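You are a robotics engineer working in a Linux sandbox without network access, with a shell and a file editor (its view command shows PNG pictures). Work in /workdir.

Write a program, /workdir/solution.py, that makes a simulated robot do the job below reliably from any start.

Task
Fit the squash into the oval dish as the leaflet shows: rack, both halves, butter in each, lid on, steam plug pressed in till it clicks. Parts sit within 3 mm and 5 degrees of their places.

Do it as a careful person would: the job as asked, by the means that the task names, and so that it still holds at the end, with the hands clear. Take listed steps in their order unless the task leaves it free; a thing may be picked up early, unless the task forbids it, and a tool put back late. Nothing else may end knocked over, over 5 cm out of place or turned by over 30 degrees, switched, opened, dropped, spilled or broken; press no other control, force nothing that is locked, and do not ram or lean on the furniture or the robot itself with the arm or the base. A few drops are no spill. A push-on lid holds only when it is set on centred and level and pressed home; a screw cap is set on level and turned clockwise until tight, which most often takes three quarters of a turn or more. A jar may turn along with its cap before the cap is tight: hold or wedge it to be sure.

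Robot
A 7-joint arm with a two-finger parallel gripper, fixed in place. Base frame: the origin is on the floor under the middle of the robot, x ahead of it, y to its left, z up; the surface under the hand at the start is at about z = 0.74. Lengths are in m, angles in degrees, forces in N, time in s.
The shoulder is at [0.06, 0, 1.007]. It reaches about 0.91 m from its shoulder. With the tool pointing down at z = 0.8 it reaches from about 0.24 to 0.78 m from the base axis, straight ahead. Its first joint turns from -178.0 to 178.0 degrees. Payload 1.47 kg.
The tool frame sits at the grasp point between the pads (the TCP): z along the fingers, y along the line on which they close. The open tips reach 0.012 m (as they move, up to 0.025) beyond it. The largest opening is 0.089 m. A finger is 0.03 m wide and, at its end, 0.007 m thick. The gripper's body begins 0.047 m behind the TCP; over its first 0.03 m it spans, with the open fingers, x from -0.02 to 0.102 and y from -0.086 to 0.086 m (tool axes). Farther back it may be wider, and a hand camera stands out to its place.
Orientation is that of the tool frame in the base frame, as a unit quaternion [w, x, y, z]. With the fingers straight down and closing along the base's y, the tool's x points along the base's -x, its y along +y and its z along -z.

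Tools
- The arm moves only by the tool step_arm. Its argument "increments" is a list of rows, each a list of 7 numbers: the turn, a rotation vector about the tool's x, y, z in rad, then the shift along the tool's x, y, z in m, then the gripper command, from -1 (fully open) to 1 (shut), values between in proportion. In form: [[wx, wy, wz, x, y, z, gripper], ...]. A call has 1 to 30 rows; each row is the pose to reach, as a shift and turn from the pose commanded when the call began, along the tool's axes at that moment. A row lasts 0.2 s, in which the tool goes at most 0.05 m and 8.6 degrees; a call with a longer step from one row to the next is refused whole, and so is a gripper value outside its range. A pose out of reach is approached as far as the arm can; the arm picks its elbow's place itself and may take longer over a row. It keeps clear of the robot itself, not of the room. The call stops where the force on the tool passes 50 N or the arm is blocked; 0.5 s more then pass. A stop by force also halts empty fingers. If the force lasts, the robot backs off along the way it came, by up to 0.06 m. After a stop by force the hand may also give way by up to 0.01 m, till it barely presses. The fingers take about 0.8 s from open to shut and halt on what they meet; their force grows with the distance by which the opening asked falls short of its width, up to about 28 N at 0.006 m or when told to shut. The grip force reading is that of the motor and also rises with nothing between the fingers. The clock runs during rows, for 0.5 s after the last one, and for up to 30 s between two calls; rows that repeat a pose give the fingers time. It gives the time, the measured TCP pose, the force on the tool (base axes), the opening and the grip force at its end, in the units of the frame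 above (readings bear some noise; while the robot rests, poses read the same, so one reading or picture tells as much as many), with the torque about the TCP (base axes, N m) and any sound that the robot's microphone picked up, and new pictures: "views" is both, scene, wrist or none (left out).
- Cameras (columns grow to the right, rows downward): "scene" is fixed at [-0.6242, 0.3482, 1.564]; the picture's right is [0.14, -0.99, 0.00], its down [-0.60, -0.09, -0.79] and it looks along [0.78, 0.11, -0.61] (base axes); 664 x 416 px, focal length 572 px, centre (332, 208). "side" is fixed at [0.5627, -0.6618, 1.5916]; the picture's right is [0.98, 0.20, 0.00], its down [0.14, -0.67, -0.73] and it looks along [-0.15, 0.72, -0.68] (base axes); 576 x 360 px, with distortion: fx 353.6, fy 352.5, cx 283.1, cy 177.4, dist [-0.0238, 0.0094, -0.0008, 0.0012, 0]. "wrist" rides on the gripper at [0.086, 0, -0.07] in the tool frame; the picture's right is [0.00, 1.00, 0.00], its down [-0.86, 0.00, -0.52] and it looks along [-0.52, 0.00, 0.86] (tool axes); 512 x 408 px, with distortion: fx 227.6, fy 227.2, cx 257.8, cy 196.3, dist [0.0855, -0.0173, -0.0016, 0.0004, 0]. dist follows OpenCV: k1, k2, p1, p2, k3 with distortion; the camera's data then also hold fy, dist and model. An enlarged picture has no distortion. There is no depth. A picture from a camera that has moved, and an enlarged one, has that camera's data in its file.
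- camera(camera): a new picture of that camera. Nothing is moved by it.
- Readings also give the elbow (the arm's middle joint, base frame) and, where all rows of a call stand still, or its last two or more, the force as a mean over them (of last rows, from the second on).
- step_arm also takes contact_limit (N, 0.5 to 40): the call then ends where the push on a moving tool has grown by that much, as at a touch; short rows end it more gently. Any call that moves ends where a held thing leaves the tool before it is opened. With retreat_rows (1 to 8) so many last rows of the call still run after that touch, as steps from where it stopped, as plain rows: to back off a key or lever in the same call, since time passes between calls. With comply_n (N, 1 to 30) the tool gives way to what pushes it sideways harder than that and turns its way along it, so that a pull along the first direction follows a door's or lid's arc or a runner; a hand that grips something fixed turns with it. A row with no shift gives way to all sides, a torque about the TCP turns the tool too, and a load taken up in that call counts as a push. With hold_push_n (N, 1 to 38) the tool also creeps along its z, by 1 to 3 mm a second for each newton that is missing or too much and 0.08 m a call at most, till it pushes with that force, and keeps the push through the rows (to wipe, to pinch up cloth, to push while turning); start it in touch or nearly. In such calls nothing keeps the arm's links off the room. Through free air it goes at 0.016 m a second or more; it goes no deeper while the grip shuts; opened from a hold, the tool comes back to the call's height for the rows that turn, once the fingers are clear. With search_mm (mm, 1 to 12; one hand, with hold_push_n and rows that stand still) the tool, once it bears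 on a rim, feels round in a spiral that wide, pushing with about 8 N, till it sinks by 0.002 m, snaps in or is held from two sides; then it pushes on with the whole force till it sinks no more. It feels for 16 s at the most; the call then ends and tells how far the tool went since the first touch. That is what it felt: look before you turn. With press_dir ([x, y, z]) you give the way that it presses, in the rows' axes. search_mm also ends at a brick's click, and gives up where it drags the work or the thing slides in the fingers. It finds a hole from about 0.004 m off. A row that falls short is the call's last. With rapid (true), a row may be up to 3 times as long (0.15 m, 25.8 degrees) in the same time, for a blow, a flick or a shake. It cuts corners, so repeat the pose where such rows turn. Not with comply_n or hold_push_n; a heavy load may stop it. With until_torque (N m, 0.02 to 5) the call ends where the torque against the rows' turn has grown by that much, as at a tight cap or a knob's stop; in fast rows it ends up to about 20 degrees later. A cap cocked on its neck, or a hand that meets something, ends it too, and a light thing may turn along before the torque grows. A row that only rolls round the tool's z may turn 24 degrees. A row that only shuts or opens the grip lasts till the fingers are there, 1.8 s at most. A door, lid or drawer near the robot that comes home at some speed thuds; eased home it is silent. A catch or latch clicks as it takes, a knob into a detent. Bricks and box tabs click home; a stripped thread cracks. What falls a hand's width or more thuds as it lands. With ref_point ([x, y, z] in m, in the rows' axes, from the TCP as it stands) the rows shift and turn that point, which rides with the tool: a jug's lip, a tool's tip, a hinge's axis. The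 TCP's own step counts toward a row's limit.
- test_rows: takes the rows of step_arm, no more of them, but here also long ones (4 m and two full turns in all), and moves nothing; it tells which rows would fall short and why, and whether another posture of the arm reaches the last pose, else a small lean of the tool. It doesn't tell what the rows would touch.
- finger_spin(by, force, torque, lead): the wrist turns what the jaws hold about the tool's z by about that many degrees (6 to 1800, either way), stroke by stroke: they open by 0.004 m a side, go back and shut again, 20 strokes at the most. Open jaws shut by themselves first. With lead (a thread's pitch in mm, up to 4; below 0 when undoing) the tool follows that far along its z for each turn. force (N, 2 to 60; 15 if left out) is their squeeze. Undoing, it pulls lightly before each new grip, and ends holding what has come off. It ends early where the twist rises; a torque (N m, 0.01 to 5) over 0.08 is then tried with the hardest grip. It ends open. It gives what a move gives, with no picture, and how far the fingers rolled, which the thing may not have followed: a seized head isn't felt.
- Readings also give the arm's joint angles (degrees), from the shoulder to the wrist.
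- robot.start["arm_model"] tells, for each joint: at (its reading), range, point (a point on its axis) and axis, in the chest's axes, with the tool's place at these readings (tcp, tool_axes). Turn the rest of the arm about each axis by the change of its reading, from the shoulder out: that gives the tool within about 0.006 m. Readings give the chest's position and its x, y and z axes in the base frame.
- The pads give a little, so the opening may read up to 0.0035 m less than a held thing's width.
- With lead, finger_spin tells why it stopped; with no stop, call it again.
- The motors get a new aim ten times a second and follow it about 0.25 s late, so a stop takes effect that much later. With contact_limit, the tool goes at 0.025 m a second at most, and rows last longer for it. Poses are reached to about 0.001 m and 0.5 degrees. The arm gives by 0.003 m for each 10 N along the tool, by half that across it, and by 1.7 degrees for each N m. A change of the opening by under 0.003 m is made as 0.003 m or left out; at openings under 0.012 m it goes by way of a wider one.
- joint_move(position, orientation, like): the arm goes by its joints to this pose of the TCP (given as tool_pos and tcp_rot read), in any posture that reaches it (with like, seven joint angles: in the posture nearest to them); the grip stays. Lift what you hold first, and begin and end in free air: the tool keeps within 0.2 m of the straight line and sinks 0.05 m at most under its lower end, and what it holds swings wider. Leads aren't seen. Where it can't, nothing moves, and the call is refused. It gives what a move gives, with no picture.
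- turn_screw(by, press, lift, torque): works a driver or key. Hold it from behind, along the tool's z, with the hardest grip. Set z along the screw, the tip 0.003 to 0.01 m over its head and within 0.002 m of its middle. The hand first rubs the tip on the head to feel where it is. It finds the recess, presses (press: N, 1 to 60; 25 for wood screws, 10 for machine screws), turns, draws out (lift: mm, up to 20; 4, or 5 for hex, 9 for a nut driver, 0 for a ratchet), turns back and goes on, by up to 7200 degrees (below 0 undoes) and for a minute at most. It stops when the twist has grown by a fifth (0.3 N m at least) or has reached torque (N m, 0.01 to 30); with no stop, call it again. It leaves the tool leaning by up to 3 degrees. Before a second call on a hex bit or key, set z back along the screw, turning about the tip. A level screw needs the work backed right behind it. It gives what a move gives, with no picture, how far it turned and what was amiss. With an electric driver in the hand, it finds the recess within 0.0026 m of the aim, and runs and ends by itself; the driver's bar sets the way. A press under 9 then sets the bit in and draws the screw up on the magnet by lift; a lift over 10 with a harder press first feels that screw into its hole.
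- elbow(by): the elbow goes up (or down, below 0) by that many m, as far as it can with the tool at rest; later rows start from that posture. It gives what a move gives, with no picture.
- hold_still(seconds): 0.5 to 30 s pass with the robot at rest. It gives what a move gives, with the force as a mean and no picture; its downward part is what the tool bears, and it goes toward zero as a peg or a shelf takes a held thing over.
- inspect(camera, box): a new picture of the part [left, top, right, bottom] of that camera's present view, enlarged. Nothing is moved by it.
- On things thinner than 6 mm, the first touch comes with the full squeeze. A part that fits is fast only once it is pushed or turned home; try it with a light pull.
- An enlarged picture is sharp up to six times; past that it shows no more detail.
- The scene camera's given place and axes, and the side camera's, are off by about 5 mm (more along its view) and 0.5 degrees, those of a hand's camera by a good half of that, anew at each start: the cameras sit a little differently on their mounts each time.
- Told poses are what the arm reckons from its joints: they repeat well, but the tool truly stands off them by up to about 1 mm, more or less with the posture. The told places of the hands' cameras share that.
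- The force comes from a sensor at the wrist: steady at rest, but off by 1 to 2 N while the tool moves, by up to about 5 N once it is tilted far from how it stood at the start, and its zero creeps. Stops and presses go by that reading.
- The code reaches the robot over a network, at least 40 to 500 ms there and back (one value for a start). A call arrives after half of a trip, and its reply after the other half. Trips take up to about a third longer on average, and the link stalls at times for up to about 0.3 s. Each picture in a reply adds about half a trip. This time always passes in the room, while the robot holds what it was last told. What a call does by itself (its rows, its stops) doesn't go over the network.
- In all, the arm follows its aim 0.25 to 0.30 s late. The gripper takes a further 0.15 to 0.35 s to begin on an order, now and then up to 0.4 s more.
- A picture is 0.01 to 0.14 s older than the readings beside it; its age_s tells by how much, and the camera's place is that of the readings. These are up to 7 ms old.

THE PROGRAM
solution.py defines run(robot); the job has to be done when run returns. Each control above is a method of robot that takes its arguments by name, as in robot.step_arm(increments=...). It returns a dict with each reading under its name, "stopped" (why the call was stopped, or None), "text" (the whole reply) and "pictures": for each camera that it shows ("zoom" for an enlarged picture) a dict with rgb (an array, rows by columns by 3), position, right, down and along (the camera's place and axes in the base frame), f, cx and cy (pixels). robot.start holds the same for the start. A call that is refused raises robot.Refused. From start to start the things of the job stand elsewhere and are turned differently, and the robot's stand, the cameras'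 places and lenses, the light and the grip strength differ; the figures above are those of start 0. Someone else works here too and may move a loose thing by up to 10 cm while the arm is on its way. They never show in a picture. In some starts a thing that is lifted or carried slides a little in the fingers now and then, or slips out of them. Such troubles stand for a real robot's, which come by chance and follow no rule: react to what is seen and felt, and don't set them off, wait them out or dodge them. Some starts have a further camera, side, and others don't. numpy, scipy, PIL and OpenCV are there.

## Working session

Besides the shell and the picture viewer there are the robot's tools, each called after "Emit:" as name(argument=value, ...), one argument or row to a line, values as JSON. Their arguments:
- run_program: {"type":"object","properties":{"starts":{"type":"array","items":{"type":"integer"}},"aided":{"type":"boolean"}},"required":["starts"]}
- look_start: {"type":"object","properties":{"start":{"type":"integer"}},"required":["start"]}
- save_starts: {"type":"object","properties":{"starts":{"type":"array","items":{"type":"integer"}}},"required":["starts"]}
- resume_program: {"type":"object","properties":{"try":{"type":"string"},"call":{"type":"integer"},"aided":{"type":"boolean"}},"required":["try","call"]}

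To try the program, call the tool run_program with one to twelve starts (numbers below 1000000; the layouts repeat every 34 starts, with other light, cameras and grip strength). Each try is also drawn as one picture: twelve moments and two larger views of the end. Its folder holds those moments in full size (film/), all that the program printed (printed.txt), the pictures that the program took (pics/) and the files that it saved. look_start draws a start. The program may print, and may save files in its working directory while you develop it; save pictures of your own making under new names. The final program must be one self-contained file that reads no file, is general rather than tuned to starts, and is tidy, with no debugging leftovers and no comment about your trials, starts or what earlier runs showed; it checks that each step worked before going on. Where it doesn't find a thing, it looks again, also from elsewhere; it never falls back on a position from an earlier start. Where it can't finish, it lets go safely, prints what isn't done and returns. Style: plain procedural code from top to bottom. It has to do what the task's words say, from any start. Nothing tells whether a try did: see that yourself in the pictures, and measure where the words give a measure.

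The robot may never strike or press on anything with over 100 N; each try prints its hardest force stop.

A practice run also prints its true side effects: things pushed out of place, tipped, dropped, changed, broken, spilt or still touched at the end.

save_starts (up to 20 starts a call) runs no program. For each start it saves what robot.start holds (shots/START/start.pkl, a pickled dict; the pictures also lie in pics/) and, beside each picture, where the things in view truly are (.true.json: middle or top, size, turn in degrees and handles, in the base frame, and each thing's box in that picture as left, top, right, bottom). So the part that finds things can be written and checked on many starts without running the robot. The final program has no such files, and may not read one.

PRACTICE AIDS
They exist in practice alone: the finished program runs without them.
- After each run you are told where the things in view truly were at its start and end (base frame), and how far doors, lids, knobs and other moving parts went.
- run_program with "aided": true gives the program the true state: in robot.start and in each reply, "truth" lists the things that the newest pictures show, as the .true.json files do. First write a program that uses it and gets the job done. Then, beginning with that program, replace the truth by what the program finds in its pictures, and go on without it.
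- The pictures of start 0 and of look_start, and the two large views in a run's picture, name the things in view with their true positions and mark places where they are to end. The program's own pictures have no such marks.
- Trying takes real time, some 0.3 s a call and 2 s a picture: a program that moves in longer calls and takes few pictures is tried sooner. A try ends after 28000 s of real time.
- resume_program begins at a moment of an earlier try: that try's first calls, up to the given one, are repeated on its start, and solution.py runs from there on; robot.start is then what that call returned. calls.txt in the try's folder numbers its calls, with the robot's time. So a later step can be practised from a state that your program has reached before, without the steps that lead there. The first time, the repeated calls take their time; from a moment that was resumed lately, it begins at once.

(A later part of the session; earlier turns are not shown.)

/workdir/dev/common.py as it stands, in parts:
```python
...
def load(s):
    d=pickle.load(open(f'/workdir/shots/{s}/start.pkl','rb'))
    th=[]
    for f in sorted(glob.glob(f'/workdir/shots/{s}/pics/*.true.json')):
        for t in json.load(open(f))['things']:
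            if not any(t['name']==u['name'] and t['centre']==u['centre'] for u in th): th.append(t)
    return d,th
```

```bash
cd /workdir && cat src/s2_vision.py && cat dev/t1.py dev/common.py src/x_base.py
```

```text
# ---------------------------------------------------------------- pictures

def camera_pose(picture):
    pose = shift(*picture["position"])
    axes = np.column_stack([picture["right"], picture["down"], picture["along"]])
    pose[:3, :3] = Rotation.from_matrix(axes).as_matrix()
    return pose


def make_view(picture, correction):
    """A picture with its camera's corrected pose and a mask of what is hidden in it."""
    rgb = cv2.GaussianBlur(np.asarray(picture["rgb"], np.float32) / 255, (0, 0), 0.7)
    hsv = cv2.cvtColor(rgb, cv2.COLOR_RGB2HSV)
    hsv[..., 0] = (hsv[..., 0] + 60) % 360 - 60
    return dict(picture, rgb=rgb, hsv=hsv, pose=camera_pose(picture) @ correction,
                hidden=np.zeros(rgb.shape[:2], np.float32))


def project(view, points):
    """The pixels at which points show, and their depths."""
    local = (points - view["pose"][:3, 3]) @ view["pose"][:3, :3]
    depth = np.maximum(local[..., 2], 0.005)
    x, y = local[..., 0] / depth, local[..., 1] / depth
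    k1, k2, p1, p2, _ = view.get("dist", np.zeros(5))
    r2 = np.minimum(x * x + y * y, 3)
    radial = 1 + k1 * r2 + k2 * r2 * r2 + 2 * p1 * y + 2 * p2 * x
    column = view["cx"] - 0.5 + view["f"] * (x * radial + p2 * r2)
    row = view["cy"] - 0.5 + view.get("fy", view["f"]) * (y * radial + p1 * r2)
    return np.stack([column, row], -1), depth


def sample(image, pixels, outside=0.0):
    """An image's values at an array (rows, columns, 2) of pixels."""
    return cv2.remap(image, np.clip(pixels, -9, 9999).astype(np.float32), None, cv2.INTER_LINEAR,
                     borderValue=outside)


def coloured(view, colour):
    mask = np.zeros(view["hidden"].shape, np.float32)
    for ranges in colour:
        low, high = np.transpose(ranges)
        mask[cv2.inRange(view["hsv"], low - 1e-3, high + 1e-3) > 0] = 1
    return mask


def hide(view, points):
    """Mark the pixels that a convex body covers as hidden."""
    hull = cv2.convexHull(np.int32(np.clip(project(view, points)[0], -9999, 9999)))
    cv2.fillConvexPoly(view["hidden"], hull, 1)
    cv2.polylines(view["hidden"], [hull], True, 1, int(view["f"] / 60) + 1)


def hide_hand(view, tool, gap):
    for box in hand_boxes(gap)[:5]:
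        for side in (-1, 1):
            hide(view, apply(tool, lattice(*box.T) * [1, side, 1]))


def evidence(view, colour):
    """1 where the picture has the colour, -1 where it has not and 0 where it is hidden."""
    return (2 * coloured(view, colour) - 1) * (1 - view["hidden"])


def plane_pixels(view, frame, cells, cell):
    """The pixels of a square grid in the frame's x-y plane, so many cells to each side."""
    steps = np.arange(-cells, cells + 1) * cell
    pixels = project(view, apply(frame, lattice(steps, steps, [0])))[0]
    return pixels.reshape(len(steps), len(steps), 2)


# ---------------------------------------------------------------- finding parts in pictures

def footprint(name, lie, cell):
    """A template of the part from above: positive within its outline, negative round it."""
    cells = int(1.5 * part(name)["size"] / cell) + 2
    inside = np.zeros((2 * cells + 1, 2 * cells + 1), np.float32)
    for hull in part(name)["hulls"]:
        flat = ((hull - UP * part(name)["level"]) @ lie[:2, :3].T) / cell * 0.97 + cells
        cv2.fillConvexPoly(inside, cv2.convexHull(np.int32(np.round(flat * 16))), 1, shift=4)
    band = cv2.dilate(inside, cv2.getStructuringElement(cv2.MORPH_ELLIPSE, (9, 9))) - inside
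    return (inside / inside.sum() - band / band.sum()) / 2


def guesses(view, name, near, radius):
    """Rough poses at which the part's colour has its footprint, on a level through near."""
    shape = part(name)
    cell = min(shape["size"] / 9, 0.006)
    cells = int((radius + 1.5 * shape["size"]) / cell)
    seen = evidence(view, shape["colour"])
    found = []
    for rest in shape["rests"]:
        middle = UP * shape["level"]
        plane = shift(*near) @ shift(z=apply(rest, middle)[2])
        above = sample(seen, plane_pixels(view, plane, cells, cell))
        if 10 < tilt(rest) < 170:
            lies = [turn(z=yaw) @ rest for yaw in range(0, 360, 20)]
        elif name in ("dish", "rack"):
            lies = [turn(z=yaw) for yaw in range(0, 180, 10)]
        else:
            lies = [rest]
        scores = np.array([cv2.filter2D(above, -1, footprint(name, lie, cell),
                                        borderType=cv2.BORDER_CONSTANT) for lie in lies])
        best = scores.max(0)
        for _ in range(4):
            _, score, _, (column, row) = cv2.minMaxLoc(best)
            if score < 0.42:
                break
            point = apply(plane, [(column - cells) * cell, (row - cells) * cell, 0])
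            found.append(moved_to(lies[scores[:, row, column].argmax()], point) @ shift(*-middle))
            cv2.circle(best, (column, row), int(1.3 * shape["size"] / cell), 0, -1)
    return found


def outline(view, name, pose, count=100):
    """Points of the part (in its frame) that make its outline, and their normals in the picture."""
    hulls = part(name)["hulls"]
    pixels = [project(view, apply(pose, hull))[0].astype(np.float32) for hull in hulls]
    points, normals = [], []
    for hull, own in zip(hulls, pixels):
        order = cv2.convexHull(own, returnPoints=False)[:, 0]
        order = np.append(order, order[0])
        sides = np.diff(own[order], axis=0)
        lengths = np.linalg.norm(sides, axis=1) + 1e-6
        place = np.interp((np.arange(count) + 0.5) / count * lengths.sum(),
                          np.append(0, lengths.cumsum()), np.arange(len(order)))
        side, share = place.astype(int), (place % 1)[:, None]
        on_hull = hull[order[side]] * (1 - share) + hull[order[side + 1]] * share
        free = np.ones(count, bool)
        for other in pixels:
            if other is not own:
                cover = cv2.convexHull(other)
                free &= [cv2.pointPolygonTest(cover, tuple(pixel), True) < -1
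                         for pixel in project(view, apply(pose, on_hull))[0]]
        points.append(on_hull[free])
        normals.append((sides[side, ::-1] * [1, -1] / lengths[side, None])[free])
    return np.vstack(points), np.vstack(normals)


def match_edges(view, mask, name, pose, span):
    """Look up to span to either side of the outline for the edge where the part's colour ends."""
    points, normals = outline(view, name, pose)
    pixels, depth = project(view, apply(pose, points))
    width = int(np.clip(span * view["f"] / np.median(depth), 2, 120))
    offsets = np.arange(-width - 4, width + 5)
    lines = pixels[:, None] + offsets[:, None] * normals[:, None]
    slope = np.linalg.norm(gaussian_filter1d(sample(view["rgb"], lines), 0.9, 1, order=1), axis=2)
    own = gaussian_filter1d(sample(mask, lines), 1.0, 1)
    hidden = gaussian_filter1d(sample(view["hidden"], lines, 1), 1.0, 1) > 0.03
    inner, outer = np.roll(own, 3, 1), np.roll(own, -3, 1)
    score = np.sqrt(slope) * (0.15 + inner * (1.2 - outer)) * np.exp(-0.5 * (offsets / width) ** 2)
    peak = (slope >= np.roll(slope, 1, 1)) & (slope >= np.roll(slope, -1, 1)) & (slope > 0.008)
    score *= peak & ~hidden & (abs(offsets) <= width)
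    visible = ~hidden[:, width + 4]
    rows = np.flatnonzero(visible & (score.max(1) > 0.025))
    best = score[rows].argmax(1)
    before, at, after = (slope[rows, best + step] for step in (-1, 0, 1))
    offset = offsets[best] + 0.5 * (after - before) / (2 * at - before - after + 1e-9)
    return dict(points=points[rows], normals=normals[rows], own=inner[rows, best] > 0.4,
                pixels=pixels[rows] + offset[:, None] * normals[rows],
                expected=max(visible.sum(), 0.3 * len(points)))


def edge_misses(view, edges, pose):
    """How far the matched edges lie from the outline at this pose, in m at the part."""
    pixels, depth = project(view, apply(pose, edges["points"]))
    return ((pixels - edges["pixels"]) * edges["normals"]).sum(1) * depth / view["f"]


def fit(view, name, start, span=0.008, rise=0.0003, lean=0.1):
    """Fit the part's outline to the picture; gives the pose and the share of it that fits.

    The edges may be up to span off; rise and lean say how unsure its height and its tilt are.
    """
    mask = coloured(view, part(name)["colour"])
    middle = shift(z=part(name)["level"])
    doubt = np.array([0.02, 0.02, rise, lean, lean, 1 if name == "lid" else 20])
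    grain = max(0.0003, 0.4 * distance(view["pose"], start) / view["f"])

    def posed(change):
        return nudged(start @ middle, change * doubt) @ np.linalg.inv(middle)

    change = np.zeros(6)
    for width in (span, span, span / 2, span / 4, 3 * grain):
        edges = match_edges(view, mask, name, posed(change), max(width, 3 * grain))
        if len(edges["points"]) < 12:
            return start, 0.0
        for _ in range(4):
            miss = edge_misses(view, edges, posed(change))
            rates = np.column_stack([(edge_misses(view, edges, posed(change + step)) - miss) / 1e-3
                                     for step in 1e-3 * np.eye(6)])
            weight = 0.2 / grain ** 2 / (1 + (miss / max(width / 2, 1.5 * grain)) ** 2) ** 2
            change -= np.linalg.solve(rates.T * weight @ rates + np.eye(6),
                                      rates.T * weight @ miss + change)
    fitting = abs(edge_misses(view, edges, posed(change))) < 2.5 * grain
    return posed(change), (fitting * (0.6 + 0.4 * edges["own"])).sum() / edges["expected"]


def fit_glass(view, pose, span):
    """Turn the lid about its knob until its rim and flange lie on lines in the picture.

    Gives the pose and how much that turn stands out from the other turns.
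    """
    yaws = np.arange(-90, 90, 0.5)
    score = np.zeros(len(yaws))
    grey = view["rgb"].mean(2)
    for a, b, z in ((142, 90, 8), (129, 77, 0)):
        bands = np.array([oval(a + out, b + out, z, 240) for out in np.arange(-2.4, 2.5, 0.8)])
        for index, yaw in enumerate(yaws):
            pixels = project(view, apply(pose @ turn(z=yaw), bands))[0]
            shown = sample(view["hidden"], pixels, 1).max(0) == 0
            steps = np.clip(np.diff(sample(grey, pixels), axis=0), -0.02, 0.02) * shown
            lines = abs(gaussian_filter1d(steps, 5, 1, mode="wrap"))
            score[index] += lines.mean(0).sum() / max(shown.sum(), 60)
    score = gaussian_filter1d(score, 1.5, mode="wrap")
    best = (score * (abs(yaws) <= span)).argmax()
    return pose @ turn(z=yaws[best]), score[best] / (np.median(score) + 1e-9)


def sightings(view, name, near, radius):
    """The poses within radius of near at which the picture shows the part, the surest first."""
    span = min(0.4 * part(name)["size"], 0.015)
    fits = [fit(view, name, guess, span, 0.01, 2) for guess in guesses(view, name, near, radius)]
    found = []
    for pose, share in sorted(fits, key=lambda result: -result[1]):
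        if share < 0.6 or any(distance(pose, other) < 0.025 for other in found):
            continue
        if name == "lid":
            pose, contrast = fit_glass(view, pose, 90)
            if contrast < 1.3:
                continue
        found.append(pose)
    return found


def match_holes(view, rack):
    """Those of the rack's holes that show as dark spots: their places on it and their pixels."""
    cell, cells = 0.0004, 300
    plate = rack @ shift(z=RACK_HOLES[0, 2])
    pixels = plane_pixels(view, plate, cells, cell)
    green = np.uint8(255 * sample(view["rgb"][..., 1] * (1 - view["hidden"]), pixels))
    dark = np.uint8(green < 0.6 * cv2.medianBlur(green, 41))
    _, _, boxes, middles = cv2.connectedComponentsWithStats(dark)
    holes, spots = [], []
    for (_, _, width, height, area), middle in zip(boxes, (middles - cells) * cell):
        away = np.linalg.norm(RACK_HOLES[:, :2] - middle, axis=1)
        if (18e-6 < area * cell ** 2 < 42e-6 and max(width, height) * cell < 0.0085
                and away.min() < 0.003):
            holes.append(RACK_HOLES[away.argmin()])
            spots.append(np.append(middle, 0))
    return np.reshape(holes, (-1, 3)), project(view, apply(plate, np.reshape(spots, (-1, 3))))[0]


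def fit_mount(shots, rack):
    """The correction of the hand camera's pose with which all views of the rack's holes agree.

    Gives the correction, the rack's pose and the typical miss in pixels.
    """
    def poses(values):
        x, y, yaw = values[6:]
        return (nudged(shift(), values[:6] * [0.003, 0.003, 0.005, 0.3, 0.3, 0.3]),
                nudged(rack, np.array([0.01 * x, 0.01 * y, 0, 0, 0, 2 * yaw])))

    def misses(values):
        correction, pose = poses(values)
        return np.concatenate([0.7 * values] + [
            (project(dict(view, pose=camera_pose(view) @ correction), apply(pose, holes))[0]
             - spots).ravel() for view, holes, spots in shots])

    result = least_squares(misses, np.zeros(9), loss="soft_l1")
    return *poses(result.x), np.median(abs(result.fun[9:]))


def fit_leaflet(views, ahead):
    """The leaflet's pose: its face hides the table top, which shows before and beside it."""
    face = np.vstack([on_leaflet(np.linspace(-0.95, 0.95, 10), [0.03, 0.12]),
                      on_leaflet([-0.95, -0.5, 0, 0.5, 0.95], [0.25, 0.4, 0.6, 0.9])])
    beside = np.vstack([lattice(np.linspace(-0.2, 0.2, 10), [-0.008, -0.03], [0]),
                        on_leaflet([-1.15, -1.05, 1.05, 1.15], [0.02, 0.08, 0.15, 0.25, 0.4])])
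    points = np.vstack([face, beside])
    weights = np.append(np.full(len(face), -1 / len(face)), np.full(len(beside), 1 / len(beside)))
    maps = [evidence(view, TABLE_COLOUR) for view in views]
    best = shift(*on_table(ahead, 0.8)) @ turn(z=ahead - 90)
    for cells, cell, yaws in ((16, 0.02, range(-36, 37, 6)), (6, 0.004, range(-6, 7))):
        steps = np.arange(-cells, cells + 1) * cell
        places = lattice(steps, steps, [0])
        scores = np.array([
            sum(sample(seen, project(view, apply(best @ turn(z=yaw), points) + places[:, None])[0])
                @ weights for view, seen in zip(views, maps)) for yaw in yaws])
        yaw, place = np.unravel_index(scores.argmax(), scores.shape)
        best = shift(*places[place]) @ best @ turn(z=yaws[yaw])
    return best, scores.max()


import sys,time,pickle; sys.path.insert(0,'/workdir')
exec(open('src/s1_shapes.py').read()+open('src/s2_vision.py').read())
np.set_printoptions(suppress=True,precision=1,linewidth=200)
k=np.load('/tmp/corr4.npy'); C=nudged(shift(),np.r_[k[:3],np.degrees(k[3:])])
def show(T): return '%s yaw %.1f tilt %.1f'%(T[:3,3]*1e3,np.degrees(np.arctan2(*(T[1::-1,0] if tilt(T)<45 else -T[1::-1,2]))),tilt(T))
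def V(l):
    v=make_view(l['pic'],C); hide_hand(v,l['T'],l['gap']); return v
if __name__=='__main__':
    L=pickle.load(open('runs/004_start4/log.pkl','rb'))
    for i,name,p in((1,'rack',(.6,0)),(2,'rack',(.6,0)),(2,'half',(.5,.1)),(6,'half',(.5,.1)),(7,'half',(.5,.1)),(9,'dish',(.4,.4)),(10,'dish',(.4,.4)),(10,'butter',(.2,.4)),(14,'butter',(.2,.4)),(15,'butter',(.2,.4)),(10,'plug',(.2,.3)),(18,'plug',(.2,.3)),(19,'plug',(.2,.3)),(21,'lid',(.1,.6)),(22,'lid',(.1,.6)),(24,'lid',(.1,.6))):
        v=V(L[i-1]); t=time.time(); S=sightings(v,name,np.r_[p,.74],.2); t=time.time()-t
        print(i,name,'%.2fs'%t,[(show(T),'%.2f'%fit(v,name,T,.003)[1]) for T in S],'%.2f'%fit_glass(v,S[0],90)[1] if name=='lid' and S else '')
import pickle, json, glob, os, numpy as np, cv2
def load(s):
    d=pickle.load(open(f'/workdir/shots/{s}/start.pkl','rb'))
    th=[]
    for f in sorted(glob.glob(f'/workdir/shots/{s}/pics/*.true.json')):
        for t in json.load(open(f))['things']:
            if not any(t['name']==u['name'] and t['centre']==u['centre'] for u in th): th.append(t)
    return d,th
import numpy as np, cv2, pickle
from scipy.spatial.transform import Rotation as Rot
SH=np.array([0.06,0,1.007])
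def pose(R,p):
    T=np.eye(4); T[:3,:3]=R; T[:3,3]=p; return T
def rv(v): return Rot.from_rotvec(v).as_matrix()
def tovec(R): return Rot.from_matrix(R).as_rotvec()
def Rz(a): return rv([0,0,np.radians(a)])
def Ry(a): return rv([0,np.radians(a),0])
def Rx(a): return rv([np.radians(a),0,0])
def down(yaw): return Rz(yaw)@np.diag([1.,-1,-1])   # tool x (camera side) heads yaw
def tool(r):
    w,x,y,z=r['tcp_rot']; return pose(Rot.from_quat([x,y,z,w]).as_matrix(),r['tool_pos'])
def quat(R):
    x,y,z,w=Rot.from_matrix(R).as_quat(); return [float(w),float(x),float(y),float(z)]
def fk(m,q):
    R=np.eye(3); p=np.array([0,0,1.007]); ax=[]; pt=[]
    for a,c,d in zip(m['axis'],m['point'],np.radians(np.array(q)-m['at'])):
        a=np.array(a)/np.linalg.norm(a); c=np.array(c)
        ax.append(R@a); pt.append(R@c+p)
        Q=cv2.Rodrigues(a*d)[0]; p=p+R@(c-Q@c); R=R@Q
    T=pose(R@np.array(m['tool_axes']).T,R@np.array(m['tcp'])+p)
    ax=np.array(ax); J=np.vstack([np.cross(ax,T[:3,3]-np.array(pt)).T,ax.T])
    return T,J
def ik(m,T):
    az=np.degrees(np.arctan2(T[1,3],T[0,3]-.06)); yaw=np.degrees(np.arctan2(T[0,1],-T[1,1]))
    q0=np.array([az,10,0,100,0,70,(az-yaw+180)%360-180.]); q=q0.copy(); lim=np.array(m['range'])
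    for i in range(80):
        F,J=fk(m,q); e=np.r_[T[:3,3]-F[:3,3],0.3*tovec(T[:3,:3]@F[:3,:3].T)]; J[3:]*=0.3
        J[:,2]*=0
        d=J.T@np.linalg.solve(J@J.T+1e-4*np.eye(6),e)
        q=np.clip(q+np.degrees(d)*min(1,0.3/max(abs(d).max(),1e-9)),lim[:,0]+2,lim[:,1]-2)
        if np.linalg.norm(e)<1e-4: return q
    return None
S={}
def note(r):
    S['r']=r; S['T']=tool(r); return r
def begin(robot):
    S['robot']=robot; note(robot.start); S['m']=robot.start.get('arm_model'); S['g']=-1; S['log']=[]
def jmove(T):
    q=ik(S['m'],T)
    if q is None: print('no ik',T[:3,3]); return None
    try: r=note(S['robot'].joint_move(position=T[:3,3].tolist(),orientation=quat(T[:3,:3]),like=q.tolist()))
    except S['robot'].Refused as e: print('refused',e); return None
    print('jm',np.round(q),r['joint angles'],np.round((S['T']-T)[:3,3]*1e3,1),r['t'],r['stopped']); return r
def go(T,g=None,step=0.03,turn=6,hold=0,**kw):
    if g is not None: S['g']=g
    D=np.linalg.inv(S['T'])@T; w=tovec(D[:3,:3]); v=D[:3,3]
    n=int(min(30-hold,max(1,np.ceil(np.linalg.norm(v)/step),np.ceil(np.degrees(np.linalg.norm(w))/turn))))
    rows=[[*map(float,w*k/n),*map(float,v*k/n),S['g']] for k in list(range(1,n+1))+[n]*hold]
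    return note(S['robot'].step_arm(increments=rows,views='none',**kw))
def proj(c,p):
    d=np.array(p)-c['position']; x=d@c['right']/(d@c['along']); y=d@c['down']/(d@c['along'])
    k=c.get('dist',[0,0]); r=x*x+y*y; s=1+k[0]*r+k[1]*r*r
    return np.array([c['cx']+c['f']*x*s,c['cy']+c['f']*y*s])
def snap(tag,cam='wrist',at=None,rad=None):
    rb=S['robot']
    if at is None: r=rb.camera(camera=cam); c=r['pictures'][cam]
    else:
        c=dict(rb.start['pictures'][cam])
        if cam=='wrist':
            D=S['T']@np.linalg.inv(tool(rb.start))
            c['position']=D[:3,:3]@c['position']+D[:3,3]
            for k in('right','down','along'): c[k]=D[:3,:3]@c[k]
        u,v=proj(c,at); q=1.15*rad*c['f']/((np.array(at)-c['position'])@c['along']); h,w=c['rgb'].shape[:2]
        try: r=rb.inspect(camera=cam,box=[int(max(0,u-q)),int(max(0,v-q)),int(min(w,u+q)),int(min(h,v+q))]); c=r['pictures']['zoom']
        except rb.Refused as e: print(e); return
    S['log'].append(dict(tag=tag,cam=cam,pic=c,T=S['T'].copy(),truth=r.get('truth'),gap=S['r']['finger_gap'])); print('pic',len(S['log']),tag,cam); return r
def save(): pickle.dump(S['log'],open('log.pkl','wb'))
def things(r,name): return [t for t in r['truth'] if name in t['name']]
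def view_pose(at,dist,yaw,pitch,off=18):
    R=down(yaw)@Ry(pitch); ray=R@np.array([-np.sin(np.radians(off)),0,np.cos(np.radians(off))])
    return pose(R,np.array(at)-ray*dist-R@np.array([0.086,0,-0.07]))
```

```bash
cd /workdir && cat src/e2.py src/e3.py src/e4.py; cat runs/005_start4/printed.txt | head -120; python3 -c "
import sys; sys.path.insert(0,'.')
from dev.common import *
d,th=load(4)
for t in th: print(t)
print(d['arm_model'])
print(d['text'])
"
```

```text
def G(gap): return float(np.clip(1-2*gap/0.089,-1,1))
def rep(tag,r): print(tag,r['t'],r['tool_pos'],'F',r['force'],'M',r['torque'],'gap',r['finger_gap'],r['grasp_force'],r['stopped'],[l for l in r['text'].split('\n') if l.split(':')[0] not in('t','tool_pos','tcp_rot','force','torque','finger_gap','grasp_force','joint angles','elbow','chest position','chest axes',"joints allow a turn about the tool's z of")])
def grip(gap):
    S['g']=G(gap); r=note(S['robot'].step_arm(increments=[[0,0,0,0,0,0,S['g']]]*3,views='none')); rep('grip',r)
def at(T,z): T=T.copy(); T[2,3]=z; return T
def tr(r,n): print('   truth',[(t['centre'],t['yaw'],t['tilt'],t['foot_top_z']) for t in things(r,n)])
def run(robot):
    begin(robot); s=robot.start
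    D=things(s,'dish')[0]; dc=np.array(D['centre']); dy=D['yaw']; ax=Rz(dy)[:,0]
    def cycle(name,Tg,gap0,gap1,Tp,gap2,zc,lim=4):
        jmove(at(Tg,.93)); go(at(Tg,Tg[2,3]+.06),G(gap0),hold=3); snap(name+' pre'); rep('down',go(Tg,step=.01)); go(Tg); snap(name+' at')
        grip(gap1); tr(snap(name+' shut'),name); rep('lift',go(at(Tg,zc),step=.015,hold=3)); tr(snap(name+' lifted'),name)
        rep('carry',go(at(Tp,zc),step=.02,hold=3)); go(at(Tp,zc)); tr(snap(name+' hover'),name)
        rep('near',go(at(Tp,Tp[2,3]+.01),step=.005,contact_limit=lim)); tr(snap(name+' near'),name)
        rep('set',go(at(Tp,Tp[2,3]-.008),step=.001,contact_limit=lim)); tr(snap(name+' set'),name)
        grip(gap2); rep('away',go(at(S['T'],.92),step=.01)); tr(snap(name+' done'),name)
    t=things(s,'rack')[0]
    cycle('rack',pose(down(t['yaw']+90),[*t['centre'][:2],.795]),.04,0,pose(down(dy+90),[*dc[:2],.80]),.03,.885)
    for t,sg in zip(things(s,'squash half'),(-1,1)):
        def wall(c,h,ztop):
            R=down(h)@Rx(-10); y=down(h)[:,1]   # squash centre lies on +y of the tool
            print('z axis . y',R[:,2]@y)
            return pose(R,np.r_[c[:2],ztop-.008]-y*.040-R[:,2]*.017)
        cycle('squash half',wall(t['centre'],20,.79),.042,.008,wall(dc+sg*.062*ax,dy,.806),.03,.89)
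    for t,sg in zip(things(s,'butter round'),(-1,1)):
        cycle('butter round',pose(down(64),[*t['centre'][:2],.762-.008+.0247]),.04,.024,pose(down(64),[*(dc+sg*.062*ax)[:2],.77+.018-.008+.0247]),.033,.865,lim=2.5)
    t=things(s,'lid')[0]
    cycle('lid',pose(down(40),[*t['centre'][:2],.806]),.06,0,pose(down(40+dy-t['yaw']+180),[*dc[:2],.876]),.06,.90)
    t=things(s,'steam plug')[0]; a=Rz(t['yaw'])[:,0]; head=np.array(t['centre'])-a*.005
    R=down(t['yaw'])@Ry(45); print(R)
    Tg=pose(R,head-R@np.array([-.008,0,.018]))
    jmove(at(Tg,.93)); go(at(Tg,Tg[2,3]+.05),G(.04),hold=3); snap('plug pre'); rep('down',go(Tg,step=.004,contact_limit=4)); snap('plug at'); grip(0)
    rep('lift',go(at(Tg,.96),step=.015)); tr(snap('plug lifted'),'steam plug'); snap('plug z',at=S['T'][:3]@[-.003,0,.022,1],rad=.025)
    R=down(-70)@Ry(-45); Tp=pose(R,np.r_[dc[:2],.87+.0065]-R@np.array([-.008,0,.018]))
    jmove(at(Tp,.98)); go(at(Tp,Tp[2,3]+.022),step=.01); go(at(Tp,Tp[2,3]+.02)); tr(snap('plug hover'),'steam plug'); snap('plug z',at=np.r_[dc[:2],.88],rad=.03)
    rep('ins',go(Tp,step=.001,contact_limit=5)); tr(snap('plug z',at=np.r_[dc[:2],.88],rad=.03),'steam plug')
    for cam in('scene','side'): snap('gripper',cam,at=S['T'][:3]@[0,0,-.08,1],rad=.17)
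    grip(.05); go(at(S['T'],.98),step=.01)
    T=pose(down(40),[*dc[:2],.96]); jmove(T); tr(snap('plug top'),'steam plug'); grip(0); go(at(T,.925)); snap('press pre')
    rep('touch',go(at(T,.90),step=.001,contact_limit=3))
    for i in range(12):
        r=note(robot.step_arm(increments=[[0,0,0,0,0,.0012,1]]*3,views='none')); rep('press',r)
        if r['force'][2]>38: break
    go(at(T,.96)); grip(.089); tr(snap('end'),'steam plug')
    for cam in('scene','side'): snap('gripper',cam,at=S['T'][:3]@[0,0,-.08,1],rad=.17)
    save()
def run(robot):
    begin(robot); S['m']=MODEL; S['g']=1
    for f in (20,26,30,34,38):
        r=note(robot.step_arm(increments=[[0,0,0,0,0,0,1]]*10,views='none',hold_push_n=f)); rep('press%d'%f,r); print([ (k,v) for k,v in r.items() if 'ound' in k or 'heard' in k])
    dc=np.array([.379,.366]); go(at(S['T'],1.0)); grip(.03); tr(snap('end'),'steam plug')
    for h in (49,110):
        R=down(h)@Ry(80); T=pose(R,np.r_[dc,.90]-R@[0,0,.04])
        jmove(at(T,1.0)); rep('go',go(T,step=.01)); snap('h')
        snap('gripper','scene',at=S['T'][:3]@[0,0,-.1,1],rad=.2); snap('gripper','scene',at=S['T'][:3]@[0,0,-.03,1],rad=.08); go(at(T,1.0))
    save()
def run(robot):
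    begin(robot); c=robot.start['pictures']['scene']; p=np.array([.42,.33,1.0])
    v=p+[0,0,.1]-c['position']; v/=np.linalg.norm(v); s=np.cross(v,[0,0,1.]); s/=np.linalg.norm(s); z=np.cross(v,s)
    for x in (s,-v,v):
        R=np.column_stack([x,np.cross(z,x),z])
        if jmove(pose(R,p)) is None: continue
        for gap in (.022,.089):
            grip(gap); snap('gripper','scene',at=S['T'][:3]@[0,0,-.12,1],rad=.16)
    save()
jm [ 1. 20.  0. 97.  0. 63. 31.] [2.5, 20.2, -1.7, 96.9, 0.8, 63.0, 30.7] [ 0.1  0.  -0.4] 4.2 None
down 8.1 [0.6261, 0.01, 0.795] F [0.2, -0.2, 0.5] M [0.03, 0.03, -0.01] gap 0.0396 0.0 None []
grip 11.1 [0.6262, 0.01, 0.7952] F [0.1, -0.2, 0.1] M [0.05, 0.06, 0.01] gap 0.0079 28.3 None ['mean force: [0.03, 0.02, 0.27]']
   truth [([0.626, 0.01, 0.77], -120.0, 0, [0.74, 0.8])]
lift 13.6 [0.6256, 0.0102, 0.8847] F [0.1, 0.3, -0.8] M [-0.03, 0.01, 0.0] gap 0.0079 27.9 None ['mean force: [-0.06, 0.16, -0.57]']
   truth [([0.626, 0.01, 0.86], -120.0, 1, [0.828, 0.891])]
carry 20.0 [0.379, 0.3653, 0.8852] F [0.1, 0.0, -0.6] M [0.01, 0.02, 0.0] gap 0.0079 28.2 None ['mean force: [-0.24, 0.11, -0.76]']
   truth [([0.379, 0.367, 0.86], 24.0, 0, [0.829, 0.89])]
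near 24.6 [0.3787, 0.3656, 0.8096] F [-0.2, 0.0, -0.5] M [0.0, -0.02, 0.0] gap 0.0079 28.1 None []
   truth [([0.379, 0.366, 0.785], 24.0, 0, [0.754, 0.815])]
set 27.8 [0.3791, 0.3662, 0.801] F [0.1, 0.2, 0.3] M [0.04, 0.05, 0.01] gap 0.0079 27.6 stopped in row 12: the force on the tool changed by as much as was asked; the commanded pose now lies on the row's line, as far along as the tool got ["stopped in row 12: the force on the tool changed by as much as was asked; the commanded pose now lies on the row's line, as far along as the tool got"]
   truth [([0.379, 0.366, 0.776], 24.0, 0, [0.746, 0.806])]
grip 29.5 [0.3791, 0.3662, 0.801] F [-0.1, 0.2, -0.1] M [-0.03, -0.01, 0.0] gap 0.03 0.1 None ['mean force: [-0.07, -0.02, 0.05]']
away 32.5 [0.3783, 0.3657, 0.9202] F [0.0, 0.1, 0.1] M [-0.01, 0.02, 0.0] gap 0.03 0.0 None []
   truth [([0.379, 0.366, 0.776], 24.0, 0, [0.746, 0.806])]
z axis . y 0.1736481776669303
z axis . y 0.17364817766693041
jm [ 27. -10.   0. 134. -12.  58.  14.] [23.9, -10.1, 3.1, 134.4, -11.4, 57.5, 13.4] [ 0.1 -0.7  0.1] 35.0 None
down 38.9 [0.429, 0.1503, 0.7984] F [-0.1, 0.1, 0.1] M [0.0, 0.0, 0.01] gap 0.042 0.1 None []
grip 41.7 [0.4294, 0.1502, 0.7988] F [-0.2, 0.3, -0.2] M [-0.04, -0.03, 0.0] gap 0.0084 0.1 None ['mean force: [-0.22, 0.19, -0.1]']
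   truth [([0.456, 0.026, 0.765], -46.0, 0, [0.74, 0.791]), ([0.549, 0.187, 0.765], -145.0, 0, [0.74, 0.791])]
lift 44.4 [0.4293, 0.1508, 0.8903] F [-0.1, 0.0, -0.3] M [-0.02, -0.01, 0.0] gap 0.0084 0.0 None ['mean force: [-0.26, 0.13, -0.23]']
   truth [([0.456, 0.026, 0.765], -46.0, 0, [0.74, 0.791]), ([0.549, 0.187, 0.765], -145.0, 0, [0.74, 0.791])]
carry 48.6 [0.3045, 0.3799, 0.8895] F [0.0, 0.2, -0.2] M [-0.04, 0.0, 0.0] gap 0.0084 0.0 None ['mean force: [-0.11, 0.31, -0.23]']
   truth [([0.456, 0.026, 0.765], -46.0, 0, [0.74, 0.791]), ([0.549, 0.187, 0.765], -145.0, 0, [0.74, 0.791])]
near 52.7 [0.3055, 0.3802, 0.8257] F [0.2, 0.1, -0.4] M [-0.03, 0.02, 0.0] gap 0.0084 0.1 None []
   truth [([0.456, 0.026, 0.765], -46.0, 0, [0.74, 0.791]), ([0.549, 0.187, 0.765], -145.0, 0, [0.74, 0.791])]
set 57.3 [0.3053, 0.3802, 0.8062] F [0.1, 0.4, -0.1] M [-0.07, 0.02, -0.01] gap 0.0084 0.0 None []
   truth [([0.456, 0.026, 0.765], -46.0, 0, [0.74, 0.791]), ([0.549, 0.187, 0.765], -145.0, 0, [0.74, 0.791])]
grip 59.0 [0.3053, 0.3802, 0.8063] F [0.1, 0.3, -0.1] M [-0.04, 0.02, -0.01] gap 0.0305 0.0 None ['mean force: [0.01, 0.36, -0.06]']
away 62.0 [0.3047, 0.38, 0.92] F [0.0, 0.2, -0.3] M [-0.03, 0.0, -0.01] gap 0.0305 0.2 None []
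   truth [([0.456, 0.026, 0.765], -46.0, 0, [0.74, 0.791]), ([0.549, 0.187, 0.765], -145.0, 0, [0.74, 0.791])]
z axis . y 0.1736481776669303
z axis . y 0.17364817766693041
jm [ 29.  14.   0. 106. -11.  62.  15.] [29.3, 13.8, 0.4, 106.0, -11.3, 62.5, 15.1] [-0.8  1.  -0.1] 64.3 None
down 69.1 [0.5346, 0.2275, 0.7987] F [0.3, 0.2, -0.2] M [-0.04, 0.05, -0.01] gap 0.0425 0.1 None []
grip 71.6 [0.5345, 0.2275, 0.799] F [-0.5, -0.1, 2.0] M [-0.08, -0.04, -0.03] gap 0.0185 25.0 None ['mean force: [-0.34, 0.07, 0.79]']
   truth [([0.456, 0.026, 0.765], -46.0, 0, [0.74, 0.791]), ([0.549, 0.188, 0.765], -145.0, 0, [0.74, 0.791])]
lift 74.4 [0.5344, 0.2275, 0.8892] F [0.0, 0.2, -2.1] M [0.04, 0.03, 0.0] gap 0.018 24.7 None ['mean force: [-0.11, 0.24, -2.16]']
   truth [([0.456, 0.026, 0.765], -46.0, 0, [0.74, 0.791]), ([0.548, 0.188, 0.854], -145.0, 1, [0.828, 0.881])]
carry 78.1 [0.4177, 0.43, 0.8903] F [0.2, 0.0, -2.1] M [0.06, 0.07, -0.01] gap 0.018 25.0 None ['mean force: [0.01, 0.26, -2.18]']
   truth [([0.456, 0.026, 0.765], -46.0, 0, [0.74, 0.791]), ([0.435, 0.392, 0.856], -141.0, 1, [0.829, 0.882])]
near 82.5 [0.4182, 0.4309, 0.824] F [-0.1, 0.5, -2.1] M [0.0, 0.03, 0.0] gap 0.018 24.7 None []
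   truth [([0.456, 0.026, 0.765], -46.0, 0, [0.74, 0.791]), ([0.435, 0.392, 0.789], -141.0, 1, [0.763, 0.816])]
set 85.3 [0.4183, 0.4306, 0.8184] F [-0.2, 0.2, -1.7] M [0.03, 0.01, 0.0] gap 0.018 24.9 stopped in row 10: the force on the tool changed by as much as was asked; the commanded pose now lies on the row's line, as far along as the tool got ["stopped in row 10: the force on the tool changed by as much as was asked; the commanded pose now lies on the row's line, as far along as the tool got"]
   truth [([0.456, 0.026, 0.765], -46.0, 0, [0.74, 0.791]), ([0.435, 0.392, 0.784], -141.0, 1, [0.757, 0.81])]
grip 87.0 [0.4182, 0.4307, 0.8184] F [-0.1, 0.6, -0.1] M [-0.08, -0.01, 0.0] gap 0.0295 0.0 None ['mean force: [-0.22, 0.28, -0.28]']
away 89.8 [0.418, 0.4298, 0.9199] F [0.0, 0.1, -0.1] M [-0.02, 0.02, -0.01] gap 0.0295 0.1 None []
   truth [([0.456, 0.026, 0.765], -46.0, 0, [0.74, 0.791]), ([0.435, 0.393, 0.783], -141.0, 0, [0.758, 0.809])]
jm [ 78.  -8.   0. 132.   0.  56.  14.] [74.3, -7.9, 3.6, 131.9, 0.5, 55.9, 13.8] [-0.2  0.1 -0.1] 91.7 None
down 95.8 [0.1467, 0.4063, 0.7785] F [0.1, 0.0, 0.3] M [0.0, 0.03, 0.0] gap 0.0396 0.1 None []
grip 98.4 [0.1468, 0.4064, 0.779] F [0.2, 0.0, 0.6] M [0.01, 0.05, 0.0] gap 0.0264 5.5 None ['mean force: [0.13, 0.01, 0.45]']
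   truth [([0.146, 0.406, 0.753], -27.0, 0, [0.744, 0.762]), ([0.169, 0.45, 0.753], -26.0, 0, [0.744, 0.762])]
lift 101.0 [0.1469, 0.4055, 0.8648] F [0.3, -0.2, 0.1] M [0.03, 0.06, 0.0] gap 0.0264 5.5 None ['mean force: [0.17, 0.03, 0.32]']
   truth [([0.147, 0.405, 0.839], -27.0, 0, [0.83, 0.848]), ([0.169, 0.45, 0.753], -26.0, 0, [0.744, 0.762])]
carry 104.3 [0.3226, 0.3404, 0.865] F [-0.1, -0.1, 0.1] M [0.01, 0.0, 0.0] gap 0.0264 5.9 None ['mean force: [0.12, 0.02, 0.03]']
   truth [([0.321, 0.341, 0.839], -27.0, 0, [0.83, 0.849]), ([0.169, 0.45, 0.753], -26.0, 0, [0.744, 0.762])]
near 108.1 [0.3234, 0.3403, 0.8141] F [0.3, 0.2, 0.2] M [-0.02, 0.05, 0.0] gap 0.0264 6.5 None []
   truth [([0.323, 0.34, 0.789], -26.0, 0, [0.78, 0.798]), ([0.169, 0.45, 0.753], -26.0, 0, [0.744, 0.762])]
set 112.4 [0.3222, 0.3409, 0.7977] F [-0.2, 0.2, 0.4] M [-0.02, -0.02, 0.0] gap 0.0264 6.2 None []
   truth [([0.322, 0.341, 0.772], -27.0, 0, [0.763, 0.781]), ([0.169, 0.45, 0.753], -26.0, 0, [0.744, 0.762])]
grip 114.2 [0.3221, 0.3409, 0.7969] F [-0.1, -0.2, 0.5] M [0.03, -0.01, 0.01] gap 0.0329 0.0 None ['mean force: [-0.05, -0.08, 0.32]']
away 117.4 [0.3219, 0.3408, 0.9205] F [0.0, 0.1, 0.4] M [-0.01, 0.01, -0.02] gap 0.0329 0.1 None []
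   truth [([0.322, 0.341, 0.767], -27.0, 0, [0.758, 0.776]), ([0.169, 0.45, 0.753], -26.0, 0, [0.744, 0.762])]
jm [ 76.   1.   0. 122.   0.  57.  12.] [72.3, 0.9, 4.0, 122.2, -0.2, 56.7, 12.5] [ 0.7 -0.5  0.2] 119.5 None
down 124.3 [0.1686, 0.4497, 0.7785] F [0.1, -0.1, 0.1] M [0.01, 0.02, 0.01] gap 0.0401 0.1 None []
grip 127.0 [0.1688, 0.451, 0.7799] F [-0.1, 0.2, 0.9] M [0.0, 0.0, 0.01] gap 0.0264 5.4 None ['mean force: [-0.1, 0.09, 0.56]']
   truth [([0.322, 0.341, 0.767], -27.0, 0, [0.758, 0.776]), ([0.169, 0.451, 0.753], -26.0, 0, [0.744, 0.762])]
lift 129.6 [0.1699, 0.4492, 0.8644] F [0.2, -0.2, 0.1] M [0.03, 0.05, 0.0] gap 0.0264 6.3 None ['mean force: [0.13, -0.14, 0.22]']
   truth [([0.322, 0.341, 0.767], -27.0, 0, [0.758, 0.776]), ([0.17, 0.449, 0.837], -27.0, 0, [0.828, 0.846])]
carry 133.8 [0.4355, 0.3909, 0.8632] F [0.1, 0.0, 0.5] M [0.01, 0.02, 0.0] gap 0.0264 5.7 None ['mean force: [0.27, 0.02, 0.21]']
   truth [([0.322, 0.341, 0.767], -27.0, 0, [0.758, 0.776]), ([0.435, 0.391, 0.839], -27.0, 1, [0.829, 0.848])]
near 137.5 [0.4355, 0.3911, 0.8153] F [0.3, 0.0, 0.5] M [0.01, 0.05, 0.0] gap 0.0264 5.6 None []
   truth [([0.322, 0.341, 0.767], -27.0, 0, [0.758, 0.776]), ([0.435, 0.392, 0.788], -27.0, 1, [0.779, 0.798])]
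set 139.1 [0.4361, 0.3919, 0.8137] F [0.0, 0.2, 0.3] M [-0.02, 0.01, 0.01] gap 0.0264 6.0 stopped in row 4: the force on the tool changed by as much as was asked; the commanded pose now lies on the row's line, as far along as the tool got ["stopped in row 4: the force on the tool changed by as much as was asked; the commanded pose now lies on the row's line, as far along as the tool got"]
   truth [([0.322, 0.341, 0.767], -27.0, 0, [0.758, 0.776]), ([0.436, 0.392, 0.787], -27.0, 0, [0.778, 0.796])]
grip 140.9 [0.436, 0.392, 0.8137] F [-0.1, 0.3, 0.4] M [-0.04, -0.01, 0.01] gap 0.0329 0.2 None ['mean force: [0.06, 0.26, 0.37]']
away 143.7 [0.436, 0.3921, 0.9199] F [-0.1, -0.1, 0.3] M [0.01, -0.01, 0.0] gap 0.0329 0.0 None []
   truth [([0.322, 0.341, 0.767], -27.0, 0, [0.758, 0.776]), ([0.436, 0.392, 0.787], -27.0, 0, [0.778, 0.796])]
jm [89. 39.  0. 68.  0. 73. 49.] [88.8, 38.9, 0.5, 68.1, -0.5, 73.2, 49.6] [ 0.2  0.  -0.5] 146.0 None
down 150.0 [0.0706, 0.6497, 0.806] F [0.1, 0.4, 0.4] M [-0.05, 0.03, 0.0] gap 0.06 0.0 None []
grip 152.7 [0.0697, 0.6499, 0.8056] F [-0.5, -0.4, 0.9] M [-0.22, -0.26, -0.14] gap 0.0391 28.3 None ['mean force: [0.15, -0.08, 0.59]']
   truth [([0.07, 0.65, 0.771], 140.0, 0, [0.74, 0.801])]
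lift 155.5 [0.0706, 0.6509, 0.9001] F [0.1, 0.1, -3.9] M [-0.01, 0.02, 0.0] gap 0.0391 28.3 None ['mean force: [0.15, 0.12, -3.82]']
   truth [([0.071, 0.651, 0.865], 140.0, 0, [0.834, 0.896])]
carry 161.0 [0.3785, 0.3648, 0.8992] F [0.1, -0.1, -4.0] M [0.02, 0.03, 0.01] gap 0.0391 28.1 None ['mean force: [0.3, -0.06, -3.85]']
   truth [([0.378, 0.366, 0.865], -156.0, 0, [0.833, 0.896])]
near 163.2 [0.3788, 0.3659, 0.8858] F [0.1, -0.1, -4.1] M [0.01, 0.02, 0.0] gap 0.0391 27.8 None []
   truth [([0.379, 0.366, 0.851], -156.0, 0, [0.82, 0.882])]
set 167.3 [0.3796, 0.3663, 0.8726] F [0.6, 0.0, -3.0] M [0.1, -0.03, -0.01] gap 0.0391 27.8 stopped in row 17: the force on the tool changed by as much as was asked; the commanded pose now lies on the row's line, as far along as the tool got ["stopped in row 17: the force on the tool changed by as much as was asked; the commanded pose now lies on the row's line, as far along as the tool got"]
   truth [([0.379, 0.367, 0.838], -156.0, 0, [0.807, 0.868])]
grip 169.2 [0.3797, 0.3664, 0.8726] F [0.2, -0.1, 0.4] M [0.01, 0.04, 0.0] gap 0.0595 0.0 None ['mean force: [0.14, -0.01, -0.17]']
away 170.9 [0.379, 0.3662, 0.9203] F [0.2, 0.3, 0.1] M [-0.03, 0.04, -0.01] gap 0.0595 0.0 None []
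   truth [([0.379, 0.367, 0.837], -156.0, 0, [0.807, 0.868])]
[[ 0.70022527  0.1391731   0.70022527]
 [ 0.09841024 -0.99026807  0.09841024]
 [ 0.70710678  0.         -0.70710678]]
jm [107. -28.   0. 157. -49.  69. 124.] [108.6, -27.9, -1.7, 156.8, -49.1, 69.6, 124.8] [-0.3 -0.3  0.5] 175.3 None
down 180.7 [0.1303, 0.2966, 0.7695] F [-0.1, 1.2, 0.9] M [-0.14, 0.1, -0.12] gap 0.0396 0.0 None []
grip 182.6 [0.1305, 0.2967, 0.7696] F [-0.6, 1.2, 1.1] M [-0.13, 0.06, -0.12] gap 0.0221 28.0 None ['mean force: [-0.2, 1.19, 1.18]']
lift 185.8 [0.1288, 0.2969, 0.961] F [-0.2, 1.4, 0.7] M [-0.15, 0.07, -0.14] gap 0.0221 27.8 None []
   truth [([0.14, 0.298, 0.942], 129.0, 90, [0.931, 0.953])]
jm [ 30.  -4.   0. 128.  54.  60.  70.] [30.6, -3.8, -0.9, 128.2, 53.3, 60.3, 69.9] [-0.7  0.3  0.3] 189.7 None
   truth [([0.379, 0.366, 0.893], -70.0, 0, [0.879, 0.906])]
ins 196.6 [0.3851, 0.3484, 0.8965] F [-0.1, 0.6, 2.1] M [-0.27, -0.08, 0.02] gap 0.0221 28.3 stopped in row 11: the force on the tool changed by as much as was asked; the commanded pose now lies on the row's line, as far along as the tool got ["stopped in row 11: the force on the tool changed by as much as was asked; the commanded pose now lies on the row's line, as far along as the tool got"]
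   truth [([0.378, 0.366, 0.885], -70.0, 0, [0.872, 0.899])]
grip 198.8 [0.3852, 0.3485, 0.8965] F [-0.1, 0.8, 1.9] M [-0.26, -0.07, 0.02] gap 0.0497 0.0 None ['mean force: [-0.07, 0.5, 2.04]']
jm [ 49.   3.   0. 114.   0.  62.   9.] [38.3, 3.5, 10.9, 114.0, -0.8, 62.5, 9.3] [ 0.4 -0.3  0.3] 203.3 None
   truth [([0.379, 0.367, 0.871], -77.0, 0, [0.857, 0.884])]
grip 205.4 [0.3789, 0.3666, 0.9603] F [0.2, 0.1, 0.1] M [0.0, 0.04, 0.0] gap 0.0 21.2 None ['mean force: [0.06, 0.15, 0.26]']
touch 210.9 [0.3795, 0.3661, 0.9087] F [0.0, -0.1, 0.8] M [-0.01, 0.02, 0.0] gap 0.0 22.4 stopped in row 19: the force on the tool changed by as much as was asked; the commanded pose now lies on the row's line, as far along as the tool got ["stopped in row 19: the force on the tool changed by as much as was asked; the commanded pose now lies on the row's line, as far along as the tool got"]
press 212.1 [0.3797, 0.3663, 0.9087] F [0.4, 0.3, 2.7] M [0.02, 0.03, 0.01] gap 0.0 22.1 None ['mean force: [0.1, 0.23, 2.45]']
press 213.3 [0.3798, 0.3664, 0.9087] F [-0.3, -0.2, 4.8] M [-0.04, 0.03, 0.0] gap 0.0 22.2 None ['mean force: [-0.37, -0.31, 4.65]']
press 214.5 [0.3798, 0.3665, 0.9086] F [-0.8, -1.1, 6.6] M [-0.05, 0.08, 0.01] gap 0.0 22.3 None ['mean force: [-0.99, -1.04, 6.49]']
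press 215.7 [0.38, 0.3665, 0.9084] F [-1.9, -1.8, 9.9] M [-0.09, 0.03, 0.01] gap 0.0 22.0 None ['mean force: [-1.74, -1.75, 9.8]']
press 216.9 [0.3799, 0.3664, 0.9083] F [-1.9, -1.2, 11.5] M [-0.09, 0.09, 0.01] gap 0.0 22.5 None ['mean force: [-2.09, -1.56, 11.28]']
press 218.2 [0.38, 0.3664, 0.9083] F [-2.4, -1.9, 13.0] M [-0.08, 0.1, 0.01] gap 0.0 22.2 None ['mean force: [-2.56, -1.96, 12.95]']
press 219.4 [0.38, 0.3664, 0.9083] F [-3.1, -2.6, 14.5] M [-0.09, 0.11, 0.01] gap 0.0 21.8 None ['mean force: [-3.11, -2.56, 14.71]']
press 220.6 [0.3799, 0.3665, 0.9083] F [-2.3, -3.1, 16.0] M [-0.12, 0.09, 0.01] gap 0.0 22.1 None ['mean force: [-2.42, -3.21, 15.95]']
press 221.8 [0.38, 0.3665, 0.9082] F [-4.3, -3.8, 18.2] M [-0.15, 0.12, 0.01] gap 0.0 22.5 None ['mean force: [-4.14, -3.91, 18.12]']
{'name': 'oval dish', 'centre': [0.379, 0.366, 0.777], 'size': [0.286, 0.182, 0.074], 'yaw': 24.0, 'tilt': 0, 'foot_top_z': [0.74, 0.814], 'box': [283, 137, 389, 241]}
{'name': 'steaming rack', 'centre': [0.626, 0.01, 0.77], 'size': [0.251, 0.147, 0.06], 'yaw': -120.0, 'tilt': 0, 'foot_top_z': [0.74, 0.8], 'box': [399, 87, 492, 130]}
{'name': 'small squash half', 'centre': [0.444, 0.11, 0.765], 'size': [0.102, 0.102, 0.051], 'yaw': -45.0, 'tilt': 0, 'foot_top_z': [0.74, 0.791], 'box': [411, 135, 453, 172]}
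{'name': 'herb butter round', 'centre': [0.147, 0.406, 0.753], 'size': [0.028, 0.028, 0.018], 'yaw': -26.0, 'tilt': 0, 'foot_top_z': [0.744, 0.762], 'box': [330, 275, 344, 290]}
{'name': 'small squash half', 'centre': [0.549, 0.187, 0.765], 'size': [0.102, 0.102, 0.051], 'yaw': -145.0, 'tilt': 0, 'foot_top_z': [0.74, 0.791], 'box': [371, 112, 411, 146]}
{'name': 'herb butter round', 'centre': [0.169, 0.45, 0.753], 'size': [0.028, 0.028, 0.018], 'yaw': -26.0, 'tilt': 0, 'foot_top_z': [0.744, 0.762], 'box': [307, 269, 321, 285]}
{'name': 'domed lid', 'centre': [0.07, 0.65, 0.77], 'size': [0.286, 0.182, 0.061], 'yaw': 140.0, 'tilt': 0, 'foot_top_z': [0.74, 0.801], 'box': [155, 276, 283, 413]}
{'name': 'steam plug', 'centre': [0.142, 0.298, 0.751], 'size': [0.022, 0.022, 0.027], 'yaw': 8.0, 'tilt': 90, 'foot_top_z': [0.74, 0.762], 'box': [383, 270, 395, 284]}
{'name': 'squash leaflet', 'centre': [0.625, 0.575, 0.873], 'size': [0.42, 0.193, 0.265], 'yaw': -49.0, 'tilt': 0, 'foot_top_z': [0.74, 1.005], 'box': [130, 5, 318, 206]}
{'at': [36.01, 0.88, 2.37, 94.72, -0.05, 84.38, -141.62], 'range': [[-175.0, 175.0], [-116.0, 118.0], [-175.0, 175.0], [-3.0, 181.0], [-175.0, 175.0], [-95.0, 178.0], [-175.0, 175.0]], 'point': [[0.06, 0.0, 0.0], [0.06, 0.0, 0.0], [0.0636, 0.0027, 0.293], [0.1048, 0.0352, 0.2922], [0.378, 0.2515, 0.3359], [0.378, 0.2515, 0.3359], [0.4376, 0.2987, 0.2389]], 'axis': [[0.0, 0.0, 1.0], [-0.5879, 0.8089, 0.0], [0.0125, 0.0091, 0.9999], [-0.6208, 0.7839, 0.0006], [0.7802, 0.6179, -0.0976], [-0.6209, 0.7839, -0.0003], [0.0005, 0.0, -1.0]], 'slides': [False, False, False, False, False, False, False], 'tcp': [0.4377, 0.2987, 0.0891], 'tool_axes': [[-1.0, 0.0, -0.0005], [0.0, 1.0, 0.0], [0.0005, 0.0, -1.0]]}
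t: 0.0
tool_pos: [0.4378, 0.2989, 1.0962]
tcp_rot: [0.0, 0.0, 1.0, 0.0]
force: [0.0, 0.0, 0.0]
torque: [0.0, 0.0, 0.0]
finger_gap: 0.0888
grasp_force: 0.0
joint angles: [36.0, 0.9, 2.4, 94.7, -0.1, 84.4, -141.6]
elbow: [0.1052, 0.0352, 1.299]
chest position: [0.0002, 0.0001, 1.0069]
chest axes: [[1.0, 0.0002, 0.0], [-0.0002, 1.0, 0.0], [0.0, 0.0, 1.0]]
```

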